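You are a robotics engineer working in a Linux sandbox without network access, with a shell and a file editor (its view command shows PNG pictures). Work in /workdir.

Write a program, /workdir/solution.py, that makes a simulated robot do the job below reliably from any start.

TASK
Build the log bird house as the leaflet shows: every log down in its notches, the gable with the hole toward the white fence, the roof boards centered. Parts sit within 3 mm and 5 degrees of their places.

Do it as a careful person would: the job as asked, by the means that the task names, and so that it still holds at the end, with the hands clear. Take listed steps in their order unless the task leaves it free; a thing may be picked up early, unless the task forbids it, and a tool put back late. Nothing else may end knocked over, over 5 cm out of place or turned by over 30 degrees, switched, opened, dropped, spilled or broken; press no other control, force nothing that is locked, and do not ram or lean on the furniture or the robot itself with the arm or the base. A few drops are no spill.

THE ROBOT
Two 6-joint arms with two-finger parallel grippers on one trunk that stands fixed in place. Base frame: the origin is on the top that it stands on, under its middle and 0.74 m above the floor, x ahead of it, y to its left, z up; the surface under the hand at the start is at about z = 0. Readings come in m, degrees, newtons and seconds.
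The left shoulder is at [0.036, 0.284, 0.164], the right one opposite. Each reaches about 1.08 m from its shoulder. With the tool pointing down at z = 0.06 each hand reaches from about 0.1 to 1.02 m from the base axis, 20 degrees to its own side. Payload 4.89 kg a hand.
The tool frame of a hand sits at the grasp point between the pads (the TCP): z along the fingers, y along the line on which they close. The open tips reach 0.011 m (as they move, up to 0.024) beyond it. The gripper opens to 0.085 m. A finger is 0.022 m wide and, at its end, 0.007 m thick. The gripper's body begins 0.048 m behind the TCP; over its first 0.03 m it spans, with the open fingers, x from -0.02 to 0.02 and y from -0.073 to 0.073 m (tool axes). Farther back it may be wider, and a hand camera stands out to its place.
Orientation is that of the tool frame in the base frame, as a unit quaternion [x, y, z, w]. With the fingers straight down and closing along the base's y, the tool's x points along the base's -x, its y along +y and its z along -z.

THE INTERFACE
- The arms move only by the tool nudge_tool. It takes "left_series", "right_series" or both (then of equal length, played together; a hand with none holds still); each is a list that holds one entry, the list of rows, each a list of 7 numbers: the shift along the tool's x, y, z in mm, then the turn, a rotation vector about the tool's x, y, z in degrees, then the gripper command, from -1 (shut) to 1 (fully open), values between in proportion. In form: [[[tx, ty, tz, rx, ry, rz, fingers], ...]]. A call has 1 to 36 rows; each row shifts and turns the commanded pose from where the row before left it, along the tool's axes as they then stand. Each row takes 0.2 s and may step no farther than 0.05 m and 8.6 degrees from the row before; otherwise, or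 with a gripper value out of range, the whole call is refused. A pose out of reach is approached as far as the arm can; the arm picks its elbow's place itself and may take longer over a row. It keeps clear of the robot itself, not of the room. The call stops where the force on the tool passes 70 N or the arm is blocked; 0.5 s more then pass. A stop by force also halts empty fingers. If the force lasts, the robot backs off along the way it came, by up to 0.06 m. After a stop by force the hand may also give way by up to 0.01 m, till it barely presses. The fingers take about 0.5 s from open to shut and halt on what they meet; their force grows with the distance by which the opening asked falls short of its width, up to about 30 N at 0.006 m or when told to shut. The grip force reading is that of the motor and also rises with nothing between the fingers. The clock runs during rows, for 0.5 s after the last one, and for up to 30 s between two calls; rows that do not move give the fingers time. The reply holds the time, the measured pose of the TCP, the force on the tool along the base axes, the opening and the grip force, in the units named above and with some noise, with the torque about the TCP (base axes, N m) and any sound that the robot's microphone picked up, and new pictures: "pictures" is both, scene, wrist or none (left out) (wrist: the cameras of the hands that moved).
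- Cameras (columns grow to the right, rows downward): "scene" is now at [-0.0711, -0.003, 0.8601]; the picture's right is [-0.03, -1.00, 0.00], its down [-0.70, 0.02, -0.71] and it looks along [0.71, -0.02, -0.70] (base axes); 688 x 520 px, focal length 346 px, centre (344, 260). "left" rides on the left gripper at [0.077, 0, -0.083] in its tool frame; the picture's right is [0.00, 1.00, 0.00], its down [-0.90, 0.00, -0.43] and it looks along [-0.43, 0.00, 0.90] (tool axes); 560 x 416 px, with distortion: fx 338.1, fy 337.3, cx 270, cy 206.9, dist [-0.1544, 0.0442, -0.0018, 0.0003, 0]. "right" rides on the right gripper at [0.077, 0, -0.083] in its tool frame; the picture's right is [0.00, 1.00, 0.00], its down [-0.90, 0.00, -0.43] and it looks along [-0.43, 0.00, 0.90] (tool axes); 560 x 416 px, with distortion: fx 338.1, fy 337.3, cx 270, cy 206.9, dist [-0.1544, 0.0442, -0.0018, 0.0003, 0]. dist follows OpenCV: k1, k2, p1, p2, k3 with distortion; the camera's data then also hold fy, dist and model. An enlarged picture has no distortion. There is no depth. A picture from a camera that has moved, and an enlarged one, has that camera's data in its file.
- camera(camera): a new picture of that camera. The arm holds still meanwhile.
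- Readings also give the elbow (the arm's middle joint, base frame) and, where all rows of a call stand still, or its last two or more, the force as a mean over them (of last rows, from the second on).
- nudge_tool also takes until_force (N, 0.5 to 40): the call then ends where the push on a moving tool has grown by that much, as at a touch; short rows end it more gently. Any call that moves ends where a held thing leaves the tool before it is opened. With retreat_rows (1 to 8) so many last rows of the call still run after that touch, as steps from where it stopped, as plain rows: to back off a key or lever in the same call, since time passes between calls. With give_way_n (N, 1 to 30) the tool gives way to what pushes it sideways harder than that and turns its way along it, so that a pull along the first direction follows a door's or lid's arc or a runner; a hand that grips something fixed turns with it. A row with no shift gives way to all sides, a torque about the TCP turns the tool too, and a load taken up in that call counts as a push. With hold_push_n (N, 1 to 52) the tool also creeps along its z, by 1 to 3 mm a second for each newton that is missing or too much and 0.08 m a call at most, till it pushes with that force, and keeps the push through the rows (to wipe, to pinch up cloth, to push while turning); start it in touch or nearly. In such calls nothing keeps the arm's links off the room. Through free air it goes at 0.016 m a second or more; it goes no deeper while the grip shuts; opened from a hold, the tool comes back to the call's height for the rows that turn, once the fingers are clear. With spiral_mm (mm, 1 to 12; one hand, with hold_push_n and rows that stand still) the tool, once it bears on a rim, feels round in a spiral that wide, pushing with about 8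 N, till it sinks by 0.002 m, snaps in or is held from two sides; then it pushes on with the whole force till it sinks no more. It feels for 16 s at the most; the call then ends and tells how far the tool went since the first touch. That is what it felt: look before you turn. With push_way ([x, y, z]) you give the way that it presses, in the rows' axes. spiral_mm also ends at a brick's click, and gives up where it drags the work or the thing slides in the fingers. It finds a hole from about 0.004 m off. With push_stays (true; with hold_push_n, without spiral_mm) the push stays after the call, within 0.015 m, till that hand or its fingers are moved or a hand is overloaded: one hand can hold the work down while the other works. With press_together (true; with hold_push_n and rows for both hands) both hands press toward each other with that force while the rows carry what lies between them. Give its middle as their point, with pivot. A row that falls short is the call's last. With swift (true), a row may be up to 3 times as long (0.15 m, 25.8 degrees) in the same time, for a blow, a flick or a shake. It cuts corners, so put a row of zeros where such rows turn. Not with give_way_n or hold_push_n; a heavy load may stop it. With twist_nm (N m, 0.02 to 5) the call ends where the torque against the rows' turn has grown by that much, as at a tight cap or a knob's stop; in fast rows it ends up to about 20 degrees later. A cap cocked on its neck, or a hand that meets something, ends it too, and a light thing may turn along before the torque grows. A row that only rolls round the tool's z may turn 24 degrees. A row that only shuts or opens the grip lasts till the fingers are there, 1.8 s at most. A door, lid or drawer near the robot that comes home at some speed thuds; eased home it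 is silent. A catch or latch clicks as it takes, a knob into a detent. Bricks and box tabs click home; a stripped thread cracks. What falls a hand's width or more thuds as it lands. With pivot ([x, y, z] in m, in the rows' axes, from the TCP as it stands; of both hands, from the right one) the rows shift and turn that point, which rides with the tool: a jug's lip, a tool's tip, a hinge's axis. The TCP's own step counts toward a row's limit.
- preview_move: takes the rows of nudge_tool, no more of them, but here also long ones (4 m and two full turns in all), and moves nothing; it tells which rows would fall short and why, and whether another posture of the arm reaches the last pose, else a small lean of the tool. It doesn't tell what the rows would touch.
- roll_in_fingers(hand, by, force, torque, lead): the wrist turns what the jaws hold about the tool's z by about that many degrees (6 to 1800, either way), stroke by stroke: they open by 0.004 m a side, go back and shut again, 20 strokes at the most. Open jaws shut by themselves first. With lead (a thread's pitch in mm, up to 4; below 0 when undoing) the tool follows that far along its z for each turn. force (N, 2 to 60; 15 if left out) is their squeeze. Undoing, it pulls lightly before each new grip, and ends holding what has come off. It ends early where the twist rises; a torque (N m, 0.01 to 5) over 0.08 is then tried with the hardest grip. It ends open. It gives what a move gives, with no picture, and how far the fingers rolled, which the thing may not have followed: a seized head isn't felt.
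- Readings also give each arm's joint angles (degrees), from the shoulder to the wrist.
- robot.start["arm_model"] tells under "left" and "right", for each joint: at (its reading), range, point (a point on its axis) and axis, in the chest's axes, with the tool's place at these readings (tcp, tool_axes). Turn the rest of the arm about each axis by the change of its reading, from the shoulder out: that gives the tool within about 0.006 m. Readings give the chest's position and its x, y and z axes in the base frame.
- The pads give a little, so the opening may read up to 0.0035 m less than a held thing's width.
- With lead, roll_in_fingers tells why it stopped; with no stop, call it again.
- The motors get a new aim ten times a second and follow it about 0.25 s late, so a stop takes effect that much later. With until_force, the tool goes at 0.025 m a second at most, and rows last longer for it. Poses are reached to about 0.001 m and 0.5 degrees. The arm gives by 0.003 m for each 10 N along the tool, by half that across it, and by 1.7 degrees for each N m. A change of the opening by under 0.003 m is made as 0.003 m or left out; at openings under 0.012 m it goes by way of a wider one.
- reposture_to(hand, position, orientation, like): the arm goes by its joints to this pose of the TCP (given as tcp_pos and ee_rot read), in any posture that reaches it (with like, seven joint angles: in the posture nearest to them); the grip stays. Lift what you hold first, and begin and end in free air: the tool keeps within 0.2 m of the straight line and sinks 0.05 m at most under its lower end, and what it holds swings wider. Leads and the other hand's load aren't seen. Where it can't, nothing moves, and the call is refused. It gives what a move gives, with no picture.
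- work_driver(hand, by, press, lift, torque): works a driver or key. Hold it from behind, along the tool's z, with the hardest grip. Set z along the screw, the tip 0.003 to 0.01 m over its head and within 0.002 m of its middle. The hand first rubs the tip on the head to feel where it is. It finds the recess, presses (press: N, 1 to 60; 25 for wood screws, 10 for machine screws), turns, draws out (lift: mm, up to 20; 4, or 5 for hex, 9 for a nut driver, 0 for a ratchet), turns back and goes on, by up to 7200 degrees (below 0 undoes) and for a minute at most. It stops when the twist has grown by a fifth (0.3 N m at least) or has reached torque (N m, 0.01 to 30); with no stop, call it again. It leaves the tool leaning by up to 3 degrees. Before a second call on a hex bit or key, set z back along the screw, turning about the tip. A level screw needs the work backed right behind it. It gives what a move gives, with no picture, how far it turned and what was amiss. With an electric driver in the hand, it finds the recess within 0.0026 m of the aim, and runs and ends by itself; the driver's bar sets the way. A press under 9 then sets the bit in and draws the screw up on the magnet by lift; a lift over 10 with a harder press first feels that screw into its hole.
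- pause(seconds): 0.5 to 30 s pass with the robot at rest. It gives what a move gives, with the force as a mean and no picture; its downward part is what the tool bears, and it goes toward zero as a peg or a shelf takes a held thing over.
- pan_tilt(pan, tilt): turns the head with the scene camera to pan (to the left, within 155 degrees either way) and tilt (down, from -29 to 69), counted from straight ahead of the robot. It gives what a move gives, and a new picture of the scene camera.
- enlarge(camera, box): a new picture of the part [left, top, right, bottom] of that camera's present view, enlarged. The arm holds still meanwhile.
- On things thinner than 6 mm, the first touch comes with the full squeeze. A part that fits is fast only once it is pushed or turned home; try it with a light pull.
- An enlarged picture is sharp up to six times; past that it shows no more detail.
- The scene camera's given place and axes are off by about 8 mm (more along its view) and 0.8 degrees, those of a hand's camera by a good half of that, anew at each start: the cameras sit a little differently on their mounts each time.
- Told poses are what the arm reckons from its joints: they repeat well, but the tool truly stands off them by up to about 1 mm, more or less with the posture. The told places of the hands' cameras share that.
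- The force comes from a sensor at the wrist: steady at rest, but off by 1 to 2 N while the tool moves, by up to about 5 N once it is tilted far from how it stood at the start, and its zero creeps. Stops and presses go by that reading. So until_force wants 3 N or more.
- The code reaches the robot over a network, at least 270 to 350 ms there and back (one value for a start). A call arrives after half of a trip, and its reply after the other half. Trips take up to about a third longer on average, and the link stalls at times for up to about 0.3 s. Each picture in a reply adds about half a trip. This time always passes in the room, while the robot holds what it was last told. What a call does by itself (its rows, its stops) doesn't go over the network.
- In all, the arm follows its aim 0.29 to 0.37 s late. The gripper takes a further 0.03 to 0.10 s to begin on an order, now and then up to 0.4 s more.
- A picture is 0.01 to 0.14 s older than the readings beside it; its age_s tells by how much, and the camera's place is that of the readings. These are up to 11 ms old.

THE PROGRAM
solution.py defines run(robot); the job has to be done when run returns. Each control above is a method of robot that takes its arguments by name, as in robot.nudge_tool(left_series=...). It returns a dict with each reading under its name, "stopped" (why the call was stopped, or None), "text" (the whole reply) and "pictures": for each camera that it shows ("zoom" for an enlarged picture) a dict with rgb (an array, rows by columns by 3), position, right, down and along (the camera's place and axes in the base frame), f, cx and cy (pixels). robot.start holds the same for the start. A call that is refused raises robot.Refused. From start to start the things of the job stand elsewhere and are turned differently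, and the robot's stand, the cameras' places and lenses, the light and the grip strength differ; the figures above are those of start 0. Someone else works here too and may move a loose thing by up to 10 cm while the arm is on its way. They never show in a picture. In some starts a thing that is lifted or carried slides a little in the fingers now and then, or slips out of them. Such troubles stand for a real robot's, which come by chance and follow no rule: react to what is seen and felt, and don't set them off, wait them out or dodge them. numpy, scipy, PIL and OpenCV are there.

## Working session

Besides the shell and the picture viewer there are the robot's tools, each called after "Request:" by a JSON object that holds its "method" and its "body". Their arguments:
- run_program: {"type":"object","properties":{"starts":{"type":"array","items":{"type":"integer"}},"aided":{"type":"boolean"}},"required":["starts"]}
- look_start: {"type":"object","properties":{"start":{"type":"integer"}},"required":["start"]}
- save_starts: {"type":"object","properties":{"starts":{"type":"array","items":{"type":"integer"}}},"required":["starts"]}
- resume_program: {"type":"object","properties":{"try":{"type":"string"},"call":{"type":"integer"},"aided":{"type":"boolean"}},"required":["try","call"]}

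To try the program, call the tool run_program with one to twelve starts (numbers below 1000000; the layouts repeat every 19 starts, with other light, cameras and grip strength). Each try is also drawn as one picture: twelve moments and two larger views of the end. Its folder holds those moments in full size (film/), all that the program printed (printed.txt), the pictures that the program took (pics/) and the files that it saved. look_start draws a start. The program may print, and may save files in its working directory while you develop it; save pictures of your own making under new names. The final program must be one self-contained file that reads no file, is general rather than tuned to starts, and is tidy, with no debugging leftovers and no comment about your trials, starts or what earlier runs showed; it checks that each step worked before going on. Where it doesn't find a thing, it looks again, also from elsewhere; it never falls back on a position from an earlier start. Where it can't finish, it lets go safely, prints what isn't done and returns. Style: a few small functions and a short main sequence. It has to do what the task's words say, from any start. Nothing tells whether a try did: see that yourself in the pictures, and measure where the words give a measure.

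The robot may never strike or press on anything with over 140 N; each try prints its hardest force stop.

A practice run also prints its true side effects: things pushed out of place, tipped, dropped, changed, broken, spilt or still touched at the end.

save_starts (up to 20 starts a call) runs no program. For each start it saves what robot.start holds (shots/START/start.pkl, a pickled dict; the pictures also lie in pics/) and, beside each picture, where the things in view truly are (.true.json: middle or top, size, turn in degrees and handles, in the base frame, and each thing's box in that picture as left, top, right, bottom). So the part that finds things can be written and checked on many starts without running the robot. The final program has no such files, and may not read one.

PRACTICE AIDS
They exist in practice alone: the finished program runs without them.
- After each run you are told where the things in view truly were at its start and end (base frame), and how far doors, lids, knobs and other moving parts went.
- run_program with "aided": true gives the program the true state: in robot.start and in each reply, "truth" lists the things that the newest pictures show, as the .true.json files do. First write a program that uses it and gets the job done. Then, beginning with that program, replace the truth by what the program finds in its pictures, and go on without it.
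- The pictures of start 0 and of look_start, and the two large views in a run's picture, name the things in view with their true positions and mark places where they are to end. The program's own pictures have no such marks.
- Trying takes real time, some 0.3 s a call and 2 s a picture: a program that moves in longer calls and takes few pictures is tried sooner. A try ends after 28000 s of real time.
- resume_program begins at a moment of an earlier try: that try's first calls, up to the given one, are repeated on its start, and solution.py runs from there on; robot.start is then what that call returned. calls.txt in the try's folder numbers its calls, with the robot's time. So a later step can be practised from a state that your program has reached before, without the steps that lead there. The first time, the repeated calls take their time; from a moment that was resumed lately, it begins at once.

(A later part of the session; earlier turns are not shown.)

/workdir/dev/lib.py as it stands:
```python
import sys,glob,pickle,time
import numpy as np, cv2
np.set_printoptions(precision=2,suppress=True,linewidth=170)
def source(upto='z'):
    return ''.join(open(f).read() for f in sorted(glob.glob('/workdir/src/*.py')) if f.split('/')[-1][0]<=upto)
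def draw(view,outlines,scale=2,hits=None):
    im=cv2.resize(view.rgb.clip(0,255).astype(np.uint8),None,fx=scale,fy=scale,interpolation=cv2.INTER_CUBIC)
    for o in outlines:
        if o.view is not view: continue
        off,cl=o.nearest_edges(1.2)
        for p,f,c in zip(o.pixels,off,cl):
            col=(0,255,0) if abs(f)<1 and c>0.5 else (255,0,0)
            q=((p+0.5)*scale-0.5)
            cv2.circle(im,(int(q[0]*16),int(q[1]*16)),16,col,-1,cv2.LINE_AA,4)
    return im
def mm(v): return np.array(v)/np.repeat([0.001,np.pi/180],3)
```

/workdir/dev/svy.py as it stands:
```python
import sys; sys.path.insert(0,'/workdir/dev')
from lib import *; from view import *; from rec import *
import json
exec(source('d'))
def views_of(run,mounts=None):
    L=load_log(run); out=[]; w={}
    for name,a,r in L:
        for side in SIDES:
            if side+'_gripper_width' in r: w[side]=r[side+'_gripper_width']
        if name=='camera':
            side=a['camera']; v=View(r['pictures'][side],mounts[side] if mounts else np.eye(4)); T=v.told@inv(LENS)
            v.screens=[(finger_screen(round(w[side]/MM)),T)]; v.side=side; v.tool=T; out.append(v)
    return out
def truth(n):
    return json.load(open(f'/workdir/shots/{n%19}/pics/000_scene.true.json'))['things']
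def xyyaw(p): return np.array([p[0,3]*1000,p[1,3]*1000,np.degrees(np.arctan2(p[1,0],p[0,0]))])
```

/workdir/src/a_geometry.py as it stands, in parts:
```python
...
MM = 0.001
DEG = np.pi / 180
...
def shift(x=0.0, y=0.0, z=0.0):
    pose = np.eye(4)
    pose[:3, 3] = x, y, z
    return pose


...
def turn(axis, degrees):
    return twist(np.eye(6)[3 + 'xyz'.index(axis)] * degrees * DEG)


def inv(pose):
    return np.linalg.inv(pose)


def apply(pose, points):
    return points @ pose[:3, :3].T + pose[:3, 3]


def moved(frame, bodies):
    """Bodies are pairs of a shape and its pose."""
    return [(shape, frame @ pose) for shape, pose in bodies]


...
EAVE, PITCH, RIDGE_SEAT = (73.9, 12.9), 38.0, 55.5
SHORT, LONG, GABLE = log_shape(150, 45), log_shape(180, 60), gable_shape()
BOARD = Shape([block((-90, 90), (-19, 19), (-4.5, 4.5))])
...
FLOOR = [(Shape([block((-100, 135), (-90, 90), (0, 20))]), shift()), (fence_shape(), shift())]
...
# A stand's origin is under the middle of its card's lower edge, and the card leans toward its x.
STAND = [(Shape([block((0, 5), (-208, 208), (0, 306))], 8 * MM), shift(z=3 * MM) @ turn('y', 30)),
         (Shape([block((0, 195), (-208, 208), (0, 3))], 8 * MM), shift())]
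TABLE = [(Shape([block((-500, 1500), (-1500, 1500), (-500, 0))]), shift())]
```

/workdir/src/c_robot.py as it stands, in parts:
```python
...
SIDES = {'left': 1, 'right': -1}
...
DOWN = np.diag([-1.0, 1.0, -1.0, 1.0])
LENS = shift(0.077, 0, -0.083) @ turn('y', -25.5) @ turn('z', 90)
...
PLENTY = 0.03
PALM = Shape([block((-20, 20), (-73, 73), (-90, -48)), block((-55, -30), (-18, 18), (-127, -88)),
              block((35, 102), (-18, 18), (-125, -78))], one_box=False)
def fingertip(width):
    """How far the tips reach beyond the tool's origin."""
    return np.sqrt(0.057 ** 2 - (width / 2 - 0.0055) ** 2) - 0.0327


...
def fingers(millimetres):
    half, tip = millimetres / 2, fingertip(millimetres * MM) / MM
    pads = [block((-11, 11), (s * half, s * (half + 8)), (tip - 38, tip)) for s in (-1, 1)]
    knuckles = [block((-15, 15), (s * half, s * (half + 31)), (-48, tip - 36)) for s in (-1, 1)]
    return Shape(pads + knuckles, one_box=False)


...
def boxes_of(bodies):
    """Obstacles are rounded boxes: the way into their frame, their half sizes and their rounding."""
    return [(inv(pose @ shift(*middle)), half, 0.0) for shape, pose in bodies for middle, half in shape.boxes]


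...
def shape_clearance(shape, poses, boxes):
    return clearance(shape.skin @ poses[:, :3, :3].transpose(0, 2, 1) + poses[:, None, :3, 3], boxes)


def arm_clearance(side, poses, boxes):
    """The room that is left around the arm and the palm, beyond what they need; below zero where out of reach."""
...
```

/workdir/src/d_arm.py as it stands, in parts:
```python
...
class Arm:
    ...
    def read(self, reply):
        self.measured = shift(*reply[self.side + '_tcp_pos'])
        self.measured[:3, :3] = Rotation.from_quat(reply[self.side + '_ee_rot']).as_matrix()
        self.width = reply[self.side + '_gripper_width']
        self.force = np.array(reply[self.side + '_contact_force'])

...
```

View /workdir/v/a.png

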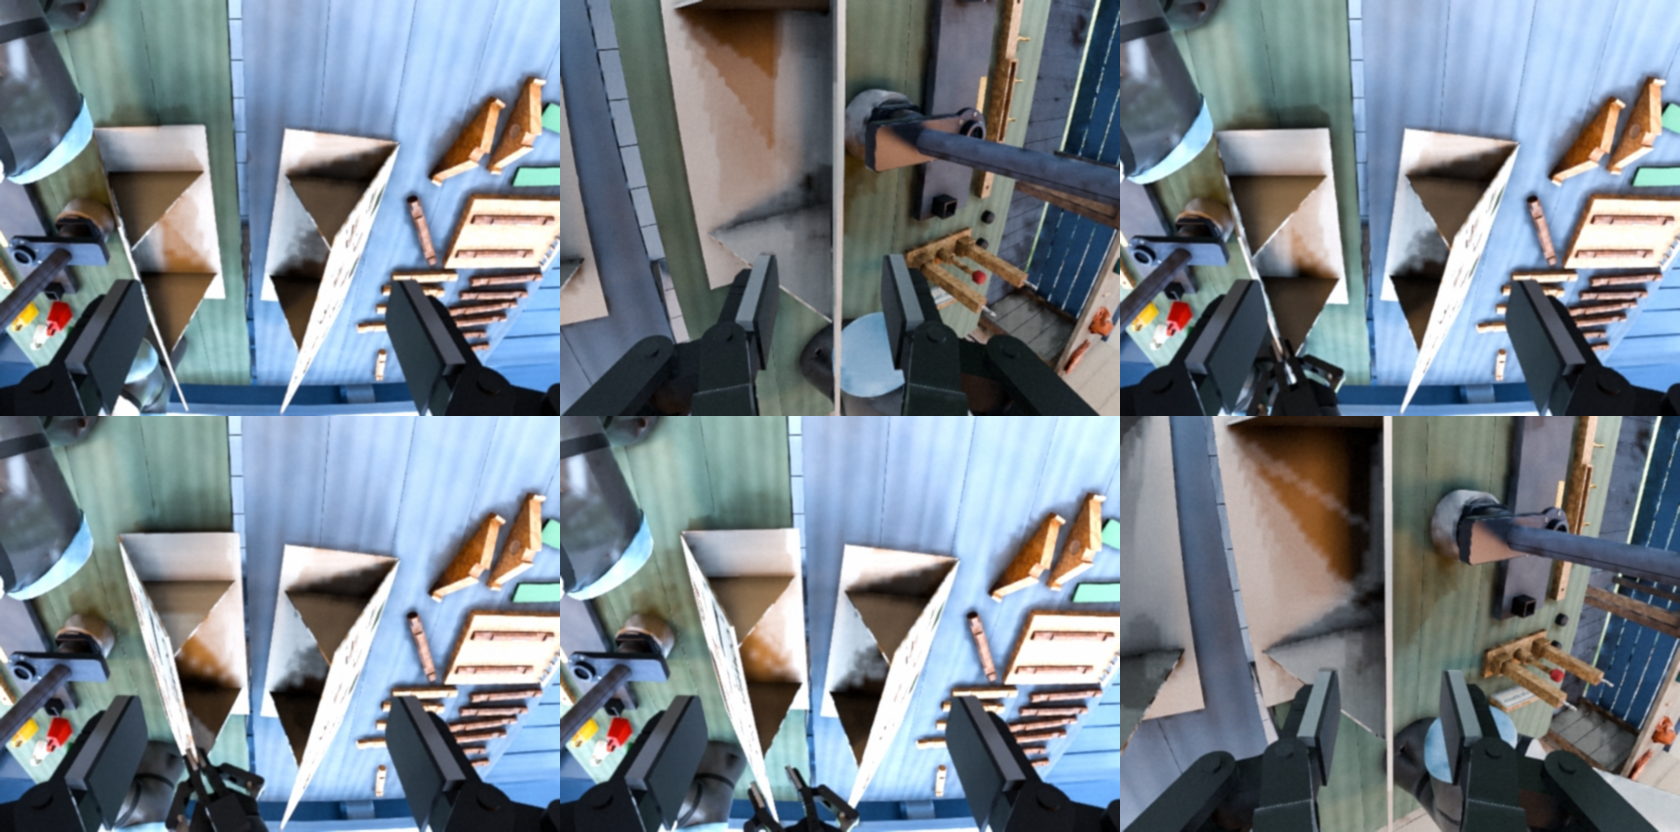

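```bash
cd /workdir
sed -i 's/block((0, 5), (-208, 208), (0, 306))/block((0, 3), (-208, 208), (0, 306))/' src/a_geometry.py
cat > src/e_plan.py <<'E'


# ---------------------------------------------------------------- parts, their places and the ways to hold them

class Kind:
    """What the parts of one kind share: a shape, the turns that leave it the same, and grasps.

    A hold is (roll about x, width, height of the line that the tool aims at, how far below it the tips reach,
    offsets along x), in degrees and mm. Each is tried with the tool tilted about its closing line.
    """

    def __init__(self, name, shape, turns, mark, holds):
        self.name, self.shape, self.turns = name, shape, np.array([shift()] + [turn(axis, 180) for axis in turns])
        grasps = []
        for roll, width, level, reach, offsets in holds:
            for offset, tilt in itertools.product(offsets, (0, -8, 8, -16, 16, -25, 25, -35, 35, -45, 45, -55, 55)):
                beyond = (reach - 11 * np.sin(abs(tilt) * DEG)) / np.cos(tilt * DEG)
                tool = turn('x', roll) @ shift(offset * MM, 0, level * MM) @ turn('y', tilt) @ DOWN
                tool = tool @ shift(z=beyond * MM - fingertip(width * MM))
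                x, y, z = apply(inv(tool @ LENS), np.array(mark) * MM)
                cost = (tilt / 25) ** 2 + (offset / 30) ** 2 + max(-tilt / 12, 0) ** 2 + 3 * (abs(y) > 0.55 * z)
                grasps.append((tool, width, turn('x', roll)[:3, 2], cost))
        tools = np.array([grasp[0] for grasp in grasps])
        roomy = shape_clearance(PALM, tools, boxes_of([(shape, shift())])) > 5 * MM
        self.tools, self.widths, self.ways, self.costs = (np.array(column)[roomy] for column in zip(*grasps))


def log_kind(name, shape, notch):
    offsets = [0, -10, 10, -20, 20, -30, 30, -42, 42]
    offsets = [o for o in offsets if abs(o) < notch - 12] + [-notch - 20, notch + 20]
    holds = [(0, 20, 0, 8.3, offsets), (90, 22, 0, 7.5, offsets), (45, 23, 0, 8.5, offsets), (135, 23, 0, 8.5, offsets)]
    return Kind(name, shape, 'xyz', (10 - notch, 0, 8), holds)


SHORT_LOG, LONG_LOG = log_kind('short log', SHORT, 45), log_kind('long log', LONG, 60)
GABLE_END = Kind('gable', GABLE, 'z', (-76, 0, 15), [(0, 20, 30, 10, (0, -12, 12, -24, 24, -36, 36))])
ROOF_BOARD = Kind('roof board', BOARD, 'xyz', (-90, 0, 4), [(0, 38, 0, 1.5, (0, -10, 10, -20, 20, -30, 30, -45, 45, -60, 60))])


class Part:
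    def __init__(self, kind, pose):
        self.kind, self.pose = kind, pose
        self.hole = None
        self.place = None


class Place:
    """Where a part belongs on the floor, and where the fingers let go of it."""

    def __init__(self, name, kind, pose, release=shift(), hole=None):
        self.name, self.kind, self.pose, self.release, self.hole = name, kind, pose, pose @ release, hole


def leaflet_steps():
    """The places, step by step as on the leaflet."""
    steps = []
    for layer in range(3):
        z = (31 + 22 * layer) * MM
        steps.append([Place(f'short log in layer {layer + 1}', SHORT_LOG, shift(x * MM, 0, z) @ turn('z', 90)) for x in (60, -60)])
        steps.append([Place(f'long log in layer {layer + 1}', LONG_LOG, shift(0, y * MM, z + 11 * MM)) for y in (45, -45)])
    top = shift(z=86 * MM)
    steps.append([Place(name, GABLE_END, top @ shift(x * MM) @ turn('z', 90), hole=x > 0)
                  for name, x in (('gable with the hole', 60), ('plain gable', -60))])
    steps.append([Place('ridge log', LONG_LOG, top @ shift(z=(RIDGE_SEAT + 5.5) * MM))])
    slopes = [top @ turn('z', side) @ shift(0, -EAVE[0] * MM, EAVE[1] * MM) @ turn('x', PITCH) for side in (0, 180)]
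    steps.append([Place('lower roof board', ROOF_BOARD, s @ shift(0, 19 * MM, 4.5 * MM), shift(0, 1 * MM, 0.5 * MM)) for s in slopes])
    steps.append([Place('upper roof board', ROOF_BOARD, s @ shift(0, 57 * MM, 4.5 * MM), shift(0, 6.5 * MM, 7.5 * MM)) for s in slopes])
    return steps


def backed_off(tools, ways, distance):
    tools = tools.copy()
    tools[..., :3, 3] += ways * distance
    return tools


def grasp_costs(side, kind, pose, boxes, spare, rise):
    """For each grasp of a kind, on a part at this pose: how cramped it is (inf where it won't do) and the tool's pose."""
    frames = (pose @ kind.turns)[:, None]
    tools, ways = frames @ kind.tools, (frames[..., :3, :3] @ kind.ways[..., None])[..., 0]
    room = np.where(tools[..., 2, 2] < -0.45, PLENTY, -1.0)
    for width, distance in itertools.product(set(kind.widths), (0, rise / 2, rise)):
        left = (room > 0) & (kind.widths == width)
        poses = backed_off(tools[left], ways[left], distance)
        free = shape_clearance(fingers(width + spare), poses, boxes) > 0.8 * MM
        room[left] = np.where(free, room[left], -1)
        left &= room > 0
        if left.any():
            room[left] = np.minimum(room[left], arm_clearance(side, poses[free], boxes))
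    costs = np.where(room > 0, 2 * (1 - room / 0.015).clip(0) ** 2, np.inf)
    best, each = costs.argmin(0), np.arange(len(kind.tools))
    return costs[best, each], tools[best, each]
E
cat > dev/feas2.py <<'E'
exec(open('/workdir/dev/svy.py').read())
exec(open('/workdir/src/e_plan.py').read())
for k in(SHORT_LOG,LONG_LOG,GABLE_END,ROOF_BOARD): print(k.name,len(k.tools))
CB={0:.031,1:.04,2:.03,3:.03,4:-.02,5:.027,6:.024,7:.05,8:.097,9:-.017,10:-.09,11:-.08}
LF={0:(568,58,-171.5),1:(554,-62,176),2:(572,69,174),3:(554,-60,180),4:(554,-45,174),5:(566,-66,176),6:(539,62,177),7:(541,113,180),8:(557,42,-175),9:(563,-14,-177),10:(563,-115,-178),11:(555,-36,-177)}
def floor_of(n):
    fl=truth(n)[0]; return shift(*fl['centre'][:2])@turn('z',fl['yaw']-90)@shift(-0.0175)
def descr(kind,i):
    G=kind.tools[i]; tilt=np.degrees(np.arctan2(-G[0,2],-G[2,2])); 
    s=G[0,3]+G[0,2]*(-(G[2,3]-(0.03 if kind is GABLE_END else 0))/G[2,2])
    return '%+3d/%+3d'%(round(s*1000),round(tilt))
if __name__=='__main__':
  for mode in sys.argv[1:]:
    print(mode,'  (l r) for: farshort0 farshort2 | Llong0 Rlong0 | fargable | ridge | lowL lowR upL upR')
    for n in list(range(12))+[15,18]:
        F=floor_of(n); yc=CB.get(n,.03); lf=LF.get(n,(560,0,180))
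        card={'stay':shift(.066,yc),'45':shift(.111,yc),'90':shift(.156,0),'none':shift(-2)}[mode]
        fixed=TABLE+moved(card,STAND)+moved(shift(lf[0]*MM,lf[1]*MM)@turn('z',lf[2]),STAND)+moved(F,FLOOR)
        line=''
        for k,step in enumerate(leaflet_steps()):
            step=sorted(step,key=lambda p:-(F@p.pose)[0 if p.kind in(SHORT_LOG,GABLE_END) else 1,3])
            for j,p in enumerate(step):
                if (k,j) in((0,0),(4,0),(1,0),(1,1),(6,0),(7,0),(8,0),(8,1),(9,0),(9,1)):
                    for side in SIDES:
                        c,T=grasp_costs(side,p.kind,F@p.release,boxes_of(fixed),5,0.03)
                        c=c+p.kind.costs; i=c.argmin()
                        line+=(descr(p.kind,i) if np.isfinite(c[i]) else '   -   ')+' '
                    line+='|'
                fixed=fixed+[(p.kind.shape,F@p.pose)]
        print('%2d'%n,line)
E
time python3 dev/feas2.py stay 90 none
```

```text
short log 460
long log 552
gable 85
roof board 140
stay   (l r) for: farshort0 farshort2 | Llong0 Rlong0 | fargable | ridge | lowL lowR upL upR
 0    -    +10/+35 |+10/+16 +10/+25 |+10/+25 +10/ +8 |   -    +10/+35 |   -     +0/+35 |+10/ +8  +0/ +0 |-10/ +0 +30/+35 |+10/+35 -10/ +0 |-10/ +0 +10/+35 | +0/+35 -10/ +0 |
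 1    -       -    |+30/+25 +80/+25 |+30/+35 +20/+16 |   -    +65/+45 |   -    +36/+45 | +0/+25  +0/ +0 |+10/+35    -    |+60/+35 -10/ +0 | +0/+25 +60/+45 | +0/+55 -10/ +0 |
 2    -    +10/+25 |-30/-25 +80/+25 |+30/+25 +20/+25 |   -     +0/+35 |   -     +0/+35 |+20/+16  +0/ +0 | +0/+25    -    |+20/+55 -10/ +0 | +0/+25 +60/+45 |+10/+55 -10/ +0 |
 3    -    +65/+45 |+10/+16 +30/+25 |+10/+25 +10/+16 |   -    +10/+35 |   -    +12/+35 |+10/ +8  +0/ +0 |-10/+16 +60/+35 |+10/+35 -10/ +0 |-10/ +0 +30/+35 | +0/+35 -10/ +0 |
 4 +20/+45 +65/+55 |+20/+16 +30/+25 |+30/+35 +10/+25 |+20/+35 +65/+55 |+12/+35    -    | +0/-180 +10/+16 |-10/ +0 +30/+35 |+60/+35 -10/+16 |-10/ +0 +10/+35 |+30/+35 -10/+16 |
 5    -    +10/+35 |+10/+16 +20/+25 |+10/+25  +0/+16 |   -    +10/+35 |   -    +12/+35 |+10/+11  +0/ +0 |-10/+16 +30/+45 |+10/+35 -10/ +0 |-20/ +0 +20/+35 | +0/+35 -10/ +0 |
 6    -    +10/+35 |+10/+16 +10/+25 |+10/+25 +10/ +8 |   -    +10/+35 |   -    +12/+35 |+10/+11  +0/ +0 |-10/ +8 +10/+35 |+30/+45 -10/ +0 |-10/ +0  +0/+35 |+10/+35 -10/ +0 |
 7    -    +10/+16 |+10/ +8 +10/+16 | +0/+16  +0/ +0 |   -    +10/+16 |   -    +12/+16 | +0/ +8  +0/ +0 |-10/+16 +10/+45 | +0/+35 -10/ +0 |-10/ +0 +10/+35 | +0/+25 -10/ +0 |
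 8    -    +65/+45 |+10/ +8 +10/+16 |+10/+16  +0/ +0 |   -    +20/+35 |   -    +12/+35 | +0/ +8  +0/ +0 |-10/+16 +60/+35 | +0/+35 -10/ +0 |-10/ +0 +10/+35 | +0/+25 -10/ +0 |
 9 +10/+55 +65/+55 |+20/+25 +30/+35 |+30/+35 +20/+25 |+10/+55 +65/+55 |+36/+45    -    |-10/-180 +10/+158 |-10/ +0 +60/+45 |+60/+35 -10/+16 |-10/ +0 +60/+35 |+60/+25 -10/+16 |
10  +0/ +0  +0/ +8 | +0/ +0  +0/ +0 | +0/ +0  +0/ +0 | +0/ +0  +0/ +0 | +0/ +0  +0/ +0 | +0/ +0  +0/ +0 |-10/ +0 -10/+16 | +0/+25 -10/ +0 |-10/ +0 -10/ +8 | +0/+25 -10/ +0 |
11 +20/+35    -    | +0/ +0 +10/+16 |+30/+25 -20/ -8 |+10/+35    -    | +0/+35    -    | +0/ +0  +0/ +8 |-10/ +0  +0/+25 |   -     +0/+25 |-10/ +0  +0/+25 |+30/+45  +0/+25 |
15    -    +20/+35 |-30/-16 +80/+25 |+30/+25 +20/+16 |   -    +10/+35 |   -     +0/+35 |+10/+16  +0/ +0 | +0/+25    -    |+10/+55 -10/ +0 | +0/+25 +60/+45 | +0/+55 -10/ +0 |
18    -       -    |+30/+35 +80/+25 |+80/+25 +30/+25 |   -       -    |   -       -    |+20/+25  +0/ +0 | +0/+25    -    |-60/-45 -10/ +0 | +0/+25 -60/-45 |+60/+35 -10/ +0 |
90   (l r) for: farshort0 farshort2 | Llong0 Rlong0 | fargable | ridge | lowL lowR upL upR
 0 +10/+25 +65/+45 | +0/ +0  +0/ +8 | +0/ +8  +0/ +0 |+20/+16 +20/+45 |+12/+16 +24/+35 | +0/ +0  +0/ +0 |-10/ +0  +0/+35 | +0/+35 -10/ +0 |-10/ +0  +0/+35 | +0/+25 -10/ +0 |
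 1 +10/+55    -    |+10/ +8 +10/+25 | +0/+16 +10/ +8 |+10/+55 +65/+45 |+24/+45    -    | +0/-180  +0/ +0 |-10/ +0 +60/+45 |+30/+25 -10/ +0 |-10/ +0 +60/+35 |+20/+25 -10/ +0 |
 2    -    +65/+45 | +0/ -8 +10/+25 | +0/+16 +10/ +8 |   -    +65/+45 |   -    +36/+45 | +0/-180  +0/ +0 |-10/ +0 +60/+45 |+20/+25 -10/ +0 |-10/ +0 +20/+45 | +0/+25 -10/ +0 |
 3 +20/+25    -    | +0/ +0  +0/+16 | +0/ +8  +0/ +8 |+10/+25 +65/+45 | +0/+25 +36/+45 | +0/ +0  +0/ +0 |-10/ +0 +30/+35 | +0/+35 -10/ +0 |-10/ +0  +0/+35 | +0/+25 -10/ +0 |
 4 +65/+55 +20/+45 | +0/ +8 +10/ +8 | +0/+16  +0/ +0 |+65/+45 +20/+35 |+36/+55 +12/+35 | +0/-180  +0/ +0 |-10/ +0  +0/+35 |+30/+35 -10/ +0 |-10/ +0  +0/+35 |+10/+35 -10/ +0 |
 5 +20/+35 +65/+45 | +0/ +0 +10/ +8 | +0/ +8  +0/ +0 |+20/+25 +20/+45 |+12/+25 +24/+35 | +0/ +0  +0/ +0 |-10/ +0 +30/+45 | +0/+35 -10/ +0 |-10/ +0  +0/+35 | +0/+25 -10/ +0 |
 6 +20/+35 +10/+55 | +0/ +0  +0/ +8 | +0/ +8  +0/ +0 |+20/+25 +20/+35 |+12/+25 +12/+35 | +0/ +0  +0/ +0 |-10/ +0  +0/+35 | +0/+35 -10/ +0 |-10/ +0  +0/+25 | +0/+25 -10/ +0 |
 7 +10/+16 +20/+35 | +0/ +0  +0/ +8 | +0/ +0  +0/ +0 |+10/ +8 +20/+25 | +0/ +8 +12/+25 | +0/ +0  +0/ +0 |-10/ +0 +10/+35 | +0/+25 -10/ +0 |-10/ +0  +0/+35 |-10/+16 -10/ +0 |
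 8  +0/ +8    -    | +0/ +0  +0/+16 | +0/ +0  +0/ +8 | +0/ +0    -    | +0/ +0    -    | +0/ +0  +0/ +0 |-10/ +0 +30/+35 | +0/+25 -10/ +0 |-10/ +0  +0/+35 | +0/+25 -10/ +0 |
 9 +65/+55 +20/+45 |+10/ +8  +0/+16 |+10/+16  +0/ +8 |+65/+55 +20/+45 |   -    +24/+35 | +0/-180  +0/ +0 |-10/ +0 +10/+45 |+30/+35 -10/ +0 |-10/ +0 +10/+35 |-20/+55 -10/ +0 |
10  +0/ +0  +0/ +0 | +0/ +0  +0/ +0 | +0/ +0  +0/ +0 | +0/ +0  +0/ +0 | +0/ +0  +0/ +0 | +0/ +0  +0/ +0 |-10/ +0 -10/ +8 | +0/+25 -10/ +0 |-10/ +0 -10/ +0 | +0/+25 -10/ +0 |
11    -    +10/+16 | +0/ +8  +0/ +0 |+10/+16  +0/ +0 |+65/+45  +0/+16 |+36/+45  +0/ +8 | +0/ +0  +0/ +0 |-10/ +0 -10/+16 |+60/+45 -10/ +0 |-10/ +0 -10/+16 |+20/+45 -10/ +0 |
15 +10/+55 +65/+45 |-10/ +0 +20/+16 |+10/ +8  +0/ +8 |+10/+55 +65/+45 |+24/+45 +24/+45 | +0/-180  +0/ +0 |-10/ +0 +60/+45 | +0/+25 -10/ +0 |-10/ +0 +10/+45 | +0/+25 -10/ +0 |
18 +20/+45    -    |+10/ +8 +20/+25 |+20/+16 +10/+16 |+20/+45    -    |+24/+45    -    | +0/-180  +0/+169 |-10/ +0 -60/-45 |+30/+35 -10/ +0 |-10/ +0 +60/+35 |+10/+35 -10/ +8 |
none   (l r) for: farshort0 farshort2 | Llong0 Rlong0 | fargable | ridge | lowL lowR upL upR
 0  +0/ +8 +10/+16 | +0/ +0  +0/ +0 | +0/ +0  +0/ +0 | +0/ +8 +10/+16 | +0/ +8  +0/+25 | +0/ +0  +0/ +0 |-10/ +0  +0/+35 | +0/+35 -10/ +0 |-10/ +0  +0/+35 | +0/+25 -10/ +0 |
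 1  +0/+35    -    | +0/ +0 +10/+16 | +0/ +8  +0/ +8 | +0/+35 +65/+45 | +0/+45 +36/+45 | +0/-180  +0/ +0 |-10/ +0 +30/+45 |+30/+25 -10/ +0 |-10/ +0 +60/+35 | +0/+25 -10/ +0 |
 2    -    +10/+25 | +0/ +0  +0/+16 | +0/ +8  +0/ +8 |   -     +0/+35 |   -     +0/+35 | +0/-180  +0/ +0 |-10/ +0 +60/+45 | +0/+25 -10/ +0 |-10/ +0 +10/+45 | +0/+25 -10/ +0 |
 3  +0/ +8 +65/+45 | +0/ +0 +10/ +8 | +0/ +0  +0/ +0 | +0/ +8 +20/+35 | +0/ +8 +12/+35 | +0/ +0  +0/ +0 |-10/ +0 +20/+35 | +0/+25 -10/ +0 |-10/ +0  +0/+35 | +0/+25 -10/ +0 |
 4 +20/+45 +20/+35 | +0/ +0  +0/ +8 | +0/ +8  +0/ +0 |+20/+35 +20/+25 |+12/+35 +12/+25 | +0/-180  +0/ +0 |-10/ +0  +0/+35 |+30/+35 -10/ +0 |-10/ +0  +0/+35 | +0/+35 -10/ +0 |
 5  +0/ +8 +20/+25 | +0/ +0  +0/ +8 | +0/ +0  +0/ +0 | +0/ +8  +0/+25 | +0/+16  +0/+25 | +0/ +0  +0/ +0 |-10/ +0 +10/+35 | +0/+25 -10/ +0 |-10/ +0  +0/+35 | +0/+25 -10/ +0 |
 6  +0/+16  +0/+16 | +0/ +0  +0/ +0 | +0/ +0  +0/ +0 |+10/ +8  +0/+16 | +0/+16 +12/+16 | +0/ +0  +0/ +0 |-10/ +0  +0/+35 | +0/+35 -10/ +0 |-10/ +0  +0/+25 | +0/+25 -10/ +0 |
 7  +0/ +0 +10/ +8 | +0/ +0  +0/ +0 | +0/ +0  +0/ +0 | +0/ +0 +10/ +8 | +0/ +0  +0/+16 | +0/ +0  +0/ +0 |-10/ +0  +0/+35 | +0/+25 -10/ +0 |-10/ +0  +0/+35 |-10/+16 -10/ +0 |
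 8  +0/ +0 +65/+45 | +0/ +0  +0/ +8 | +0/ +0  +0/ +0 | +0/ +0 +20/+35 | +0/ +0 +12/+35 | +0/ +0  +0/ +0 |-10/ +0 +30/+35 | +0/+25 -10/ +0 |-10/ +0  +0/+35 |-10/+16 -10/ +0 |
 9 +10/+55 +10/+35 | +0/ +8  +0/ +8 |+10/ +8  +0/ +0 |+10/+55 +10/+25 |+36/+45 +12/+25 | +0/-180  +0/ +0 |-10/ +0 +10/+45 |+30/+35 -10/ +0 |-10/ +0  +0/+35 |+30/+25 -10/ +0 |
10  +0/ +0  +0/ +0 | +0/ +0  +0/ +0 | +0/ +0  +0/ +0 | +0/ +0  +0/ +0 | +0/ +0  +0/ +0 | +0/ +0  +0/ +0 |-10/ +0 -10/ +8 | +0/+25 -10/ +0 |-10/ +0 -10/ +0 | +0/+25 -10/ +0 |
11 +20/+35  +0/ +0 | +0/ +0  +0/ +0 | +0/+16  +0/ +0 |+10/+35  +0/ +0 | +0/+35  +0/ +0 | +0/ +0  +0/ +0 |-10/ +0 -10/+16 |+60/+45 -10/ +0 |-10/ +0 -10/+16 |+10/+45 -10/ +0 |
15 +20/+45 +20/+35 | +0/ +0  +0/+16 | +0/ +8  +0/ +0 |+20/+45 +10/+35 |+12/+45  +0/+35 | +0/-180  +0/ +0 |-10/ +0 +60/+45 | +0/+25 -10/ +0 |-10/ +0  +0/+45 | +0/+25 -10/ +0 |
18 +20/+45    -    | +0/ +8 +10/+25 | +0/+16 +10/ +8 |+20/+45    -    |+12/+45    -    | +0/-180  +0/ +0 |-10/ +0 -60/-45 |+30/+35 -10/ +0 |-10/ +0 +60/+35 | +0/+35 -10/ +0 |
real	1m1.795s
user	1m1.902s
sys	0m0.052s
```

```bash
cd /workdir; ls; wc -l src/*.py dev/*.py
```

```text
dev
pics
runs
shots
solution.py
src
start0
v
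  184 src/a_geometry.py
  159 src/b_vision.py
  134 src/c_robot.py
   63 src/d_arm.py
   92 src/e_plan.py
   58 dev/base0.py
    5 dev/build.py
   30 dev/card.py
   29 dev/card2.py
   32 dev/feas.py
   30 dev/feas2.py
   38 dev/hook.py
   33 dev/kin0.py
   16 dev/lib.py
   42 dev/lift0.py
   19 dev/rec.py
   24 dev/survey0.py
   16 dev/svy.py
   18 dev/t_cal.py
   38 dev/t_dim.py
   34 dev/t_dim2.py
    9 dev/view.py
 1103 total
```

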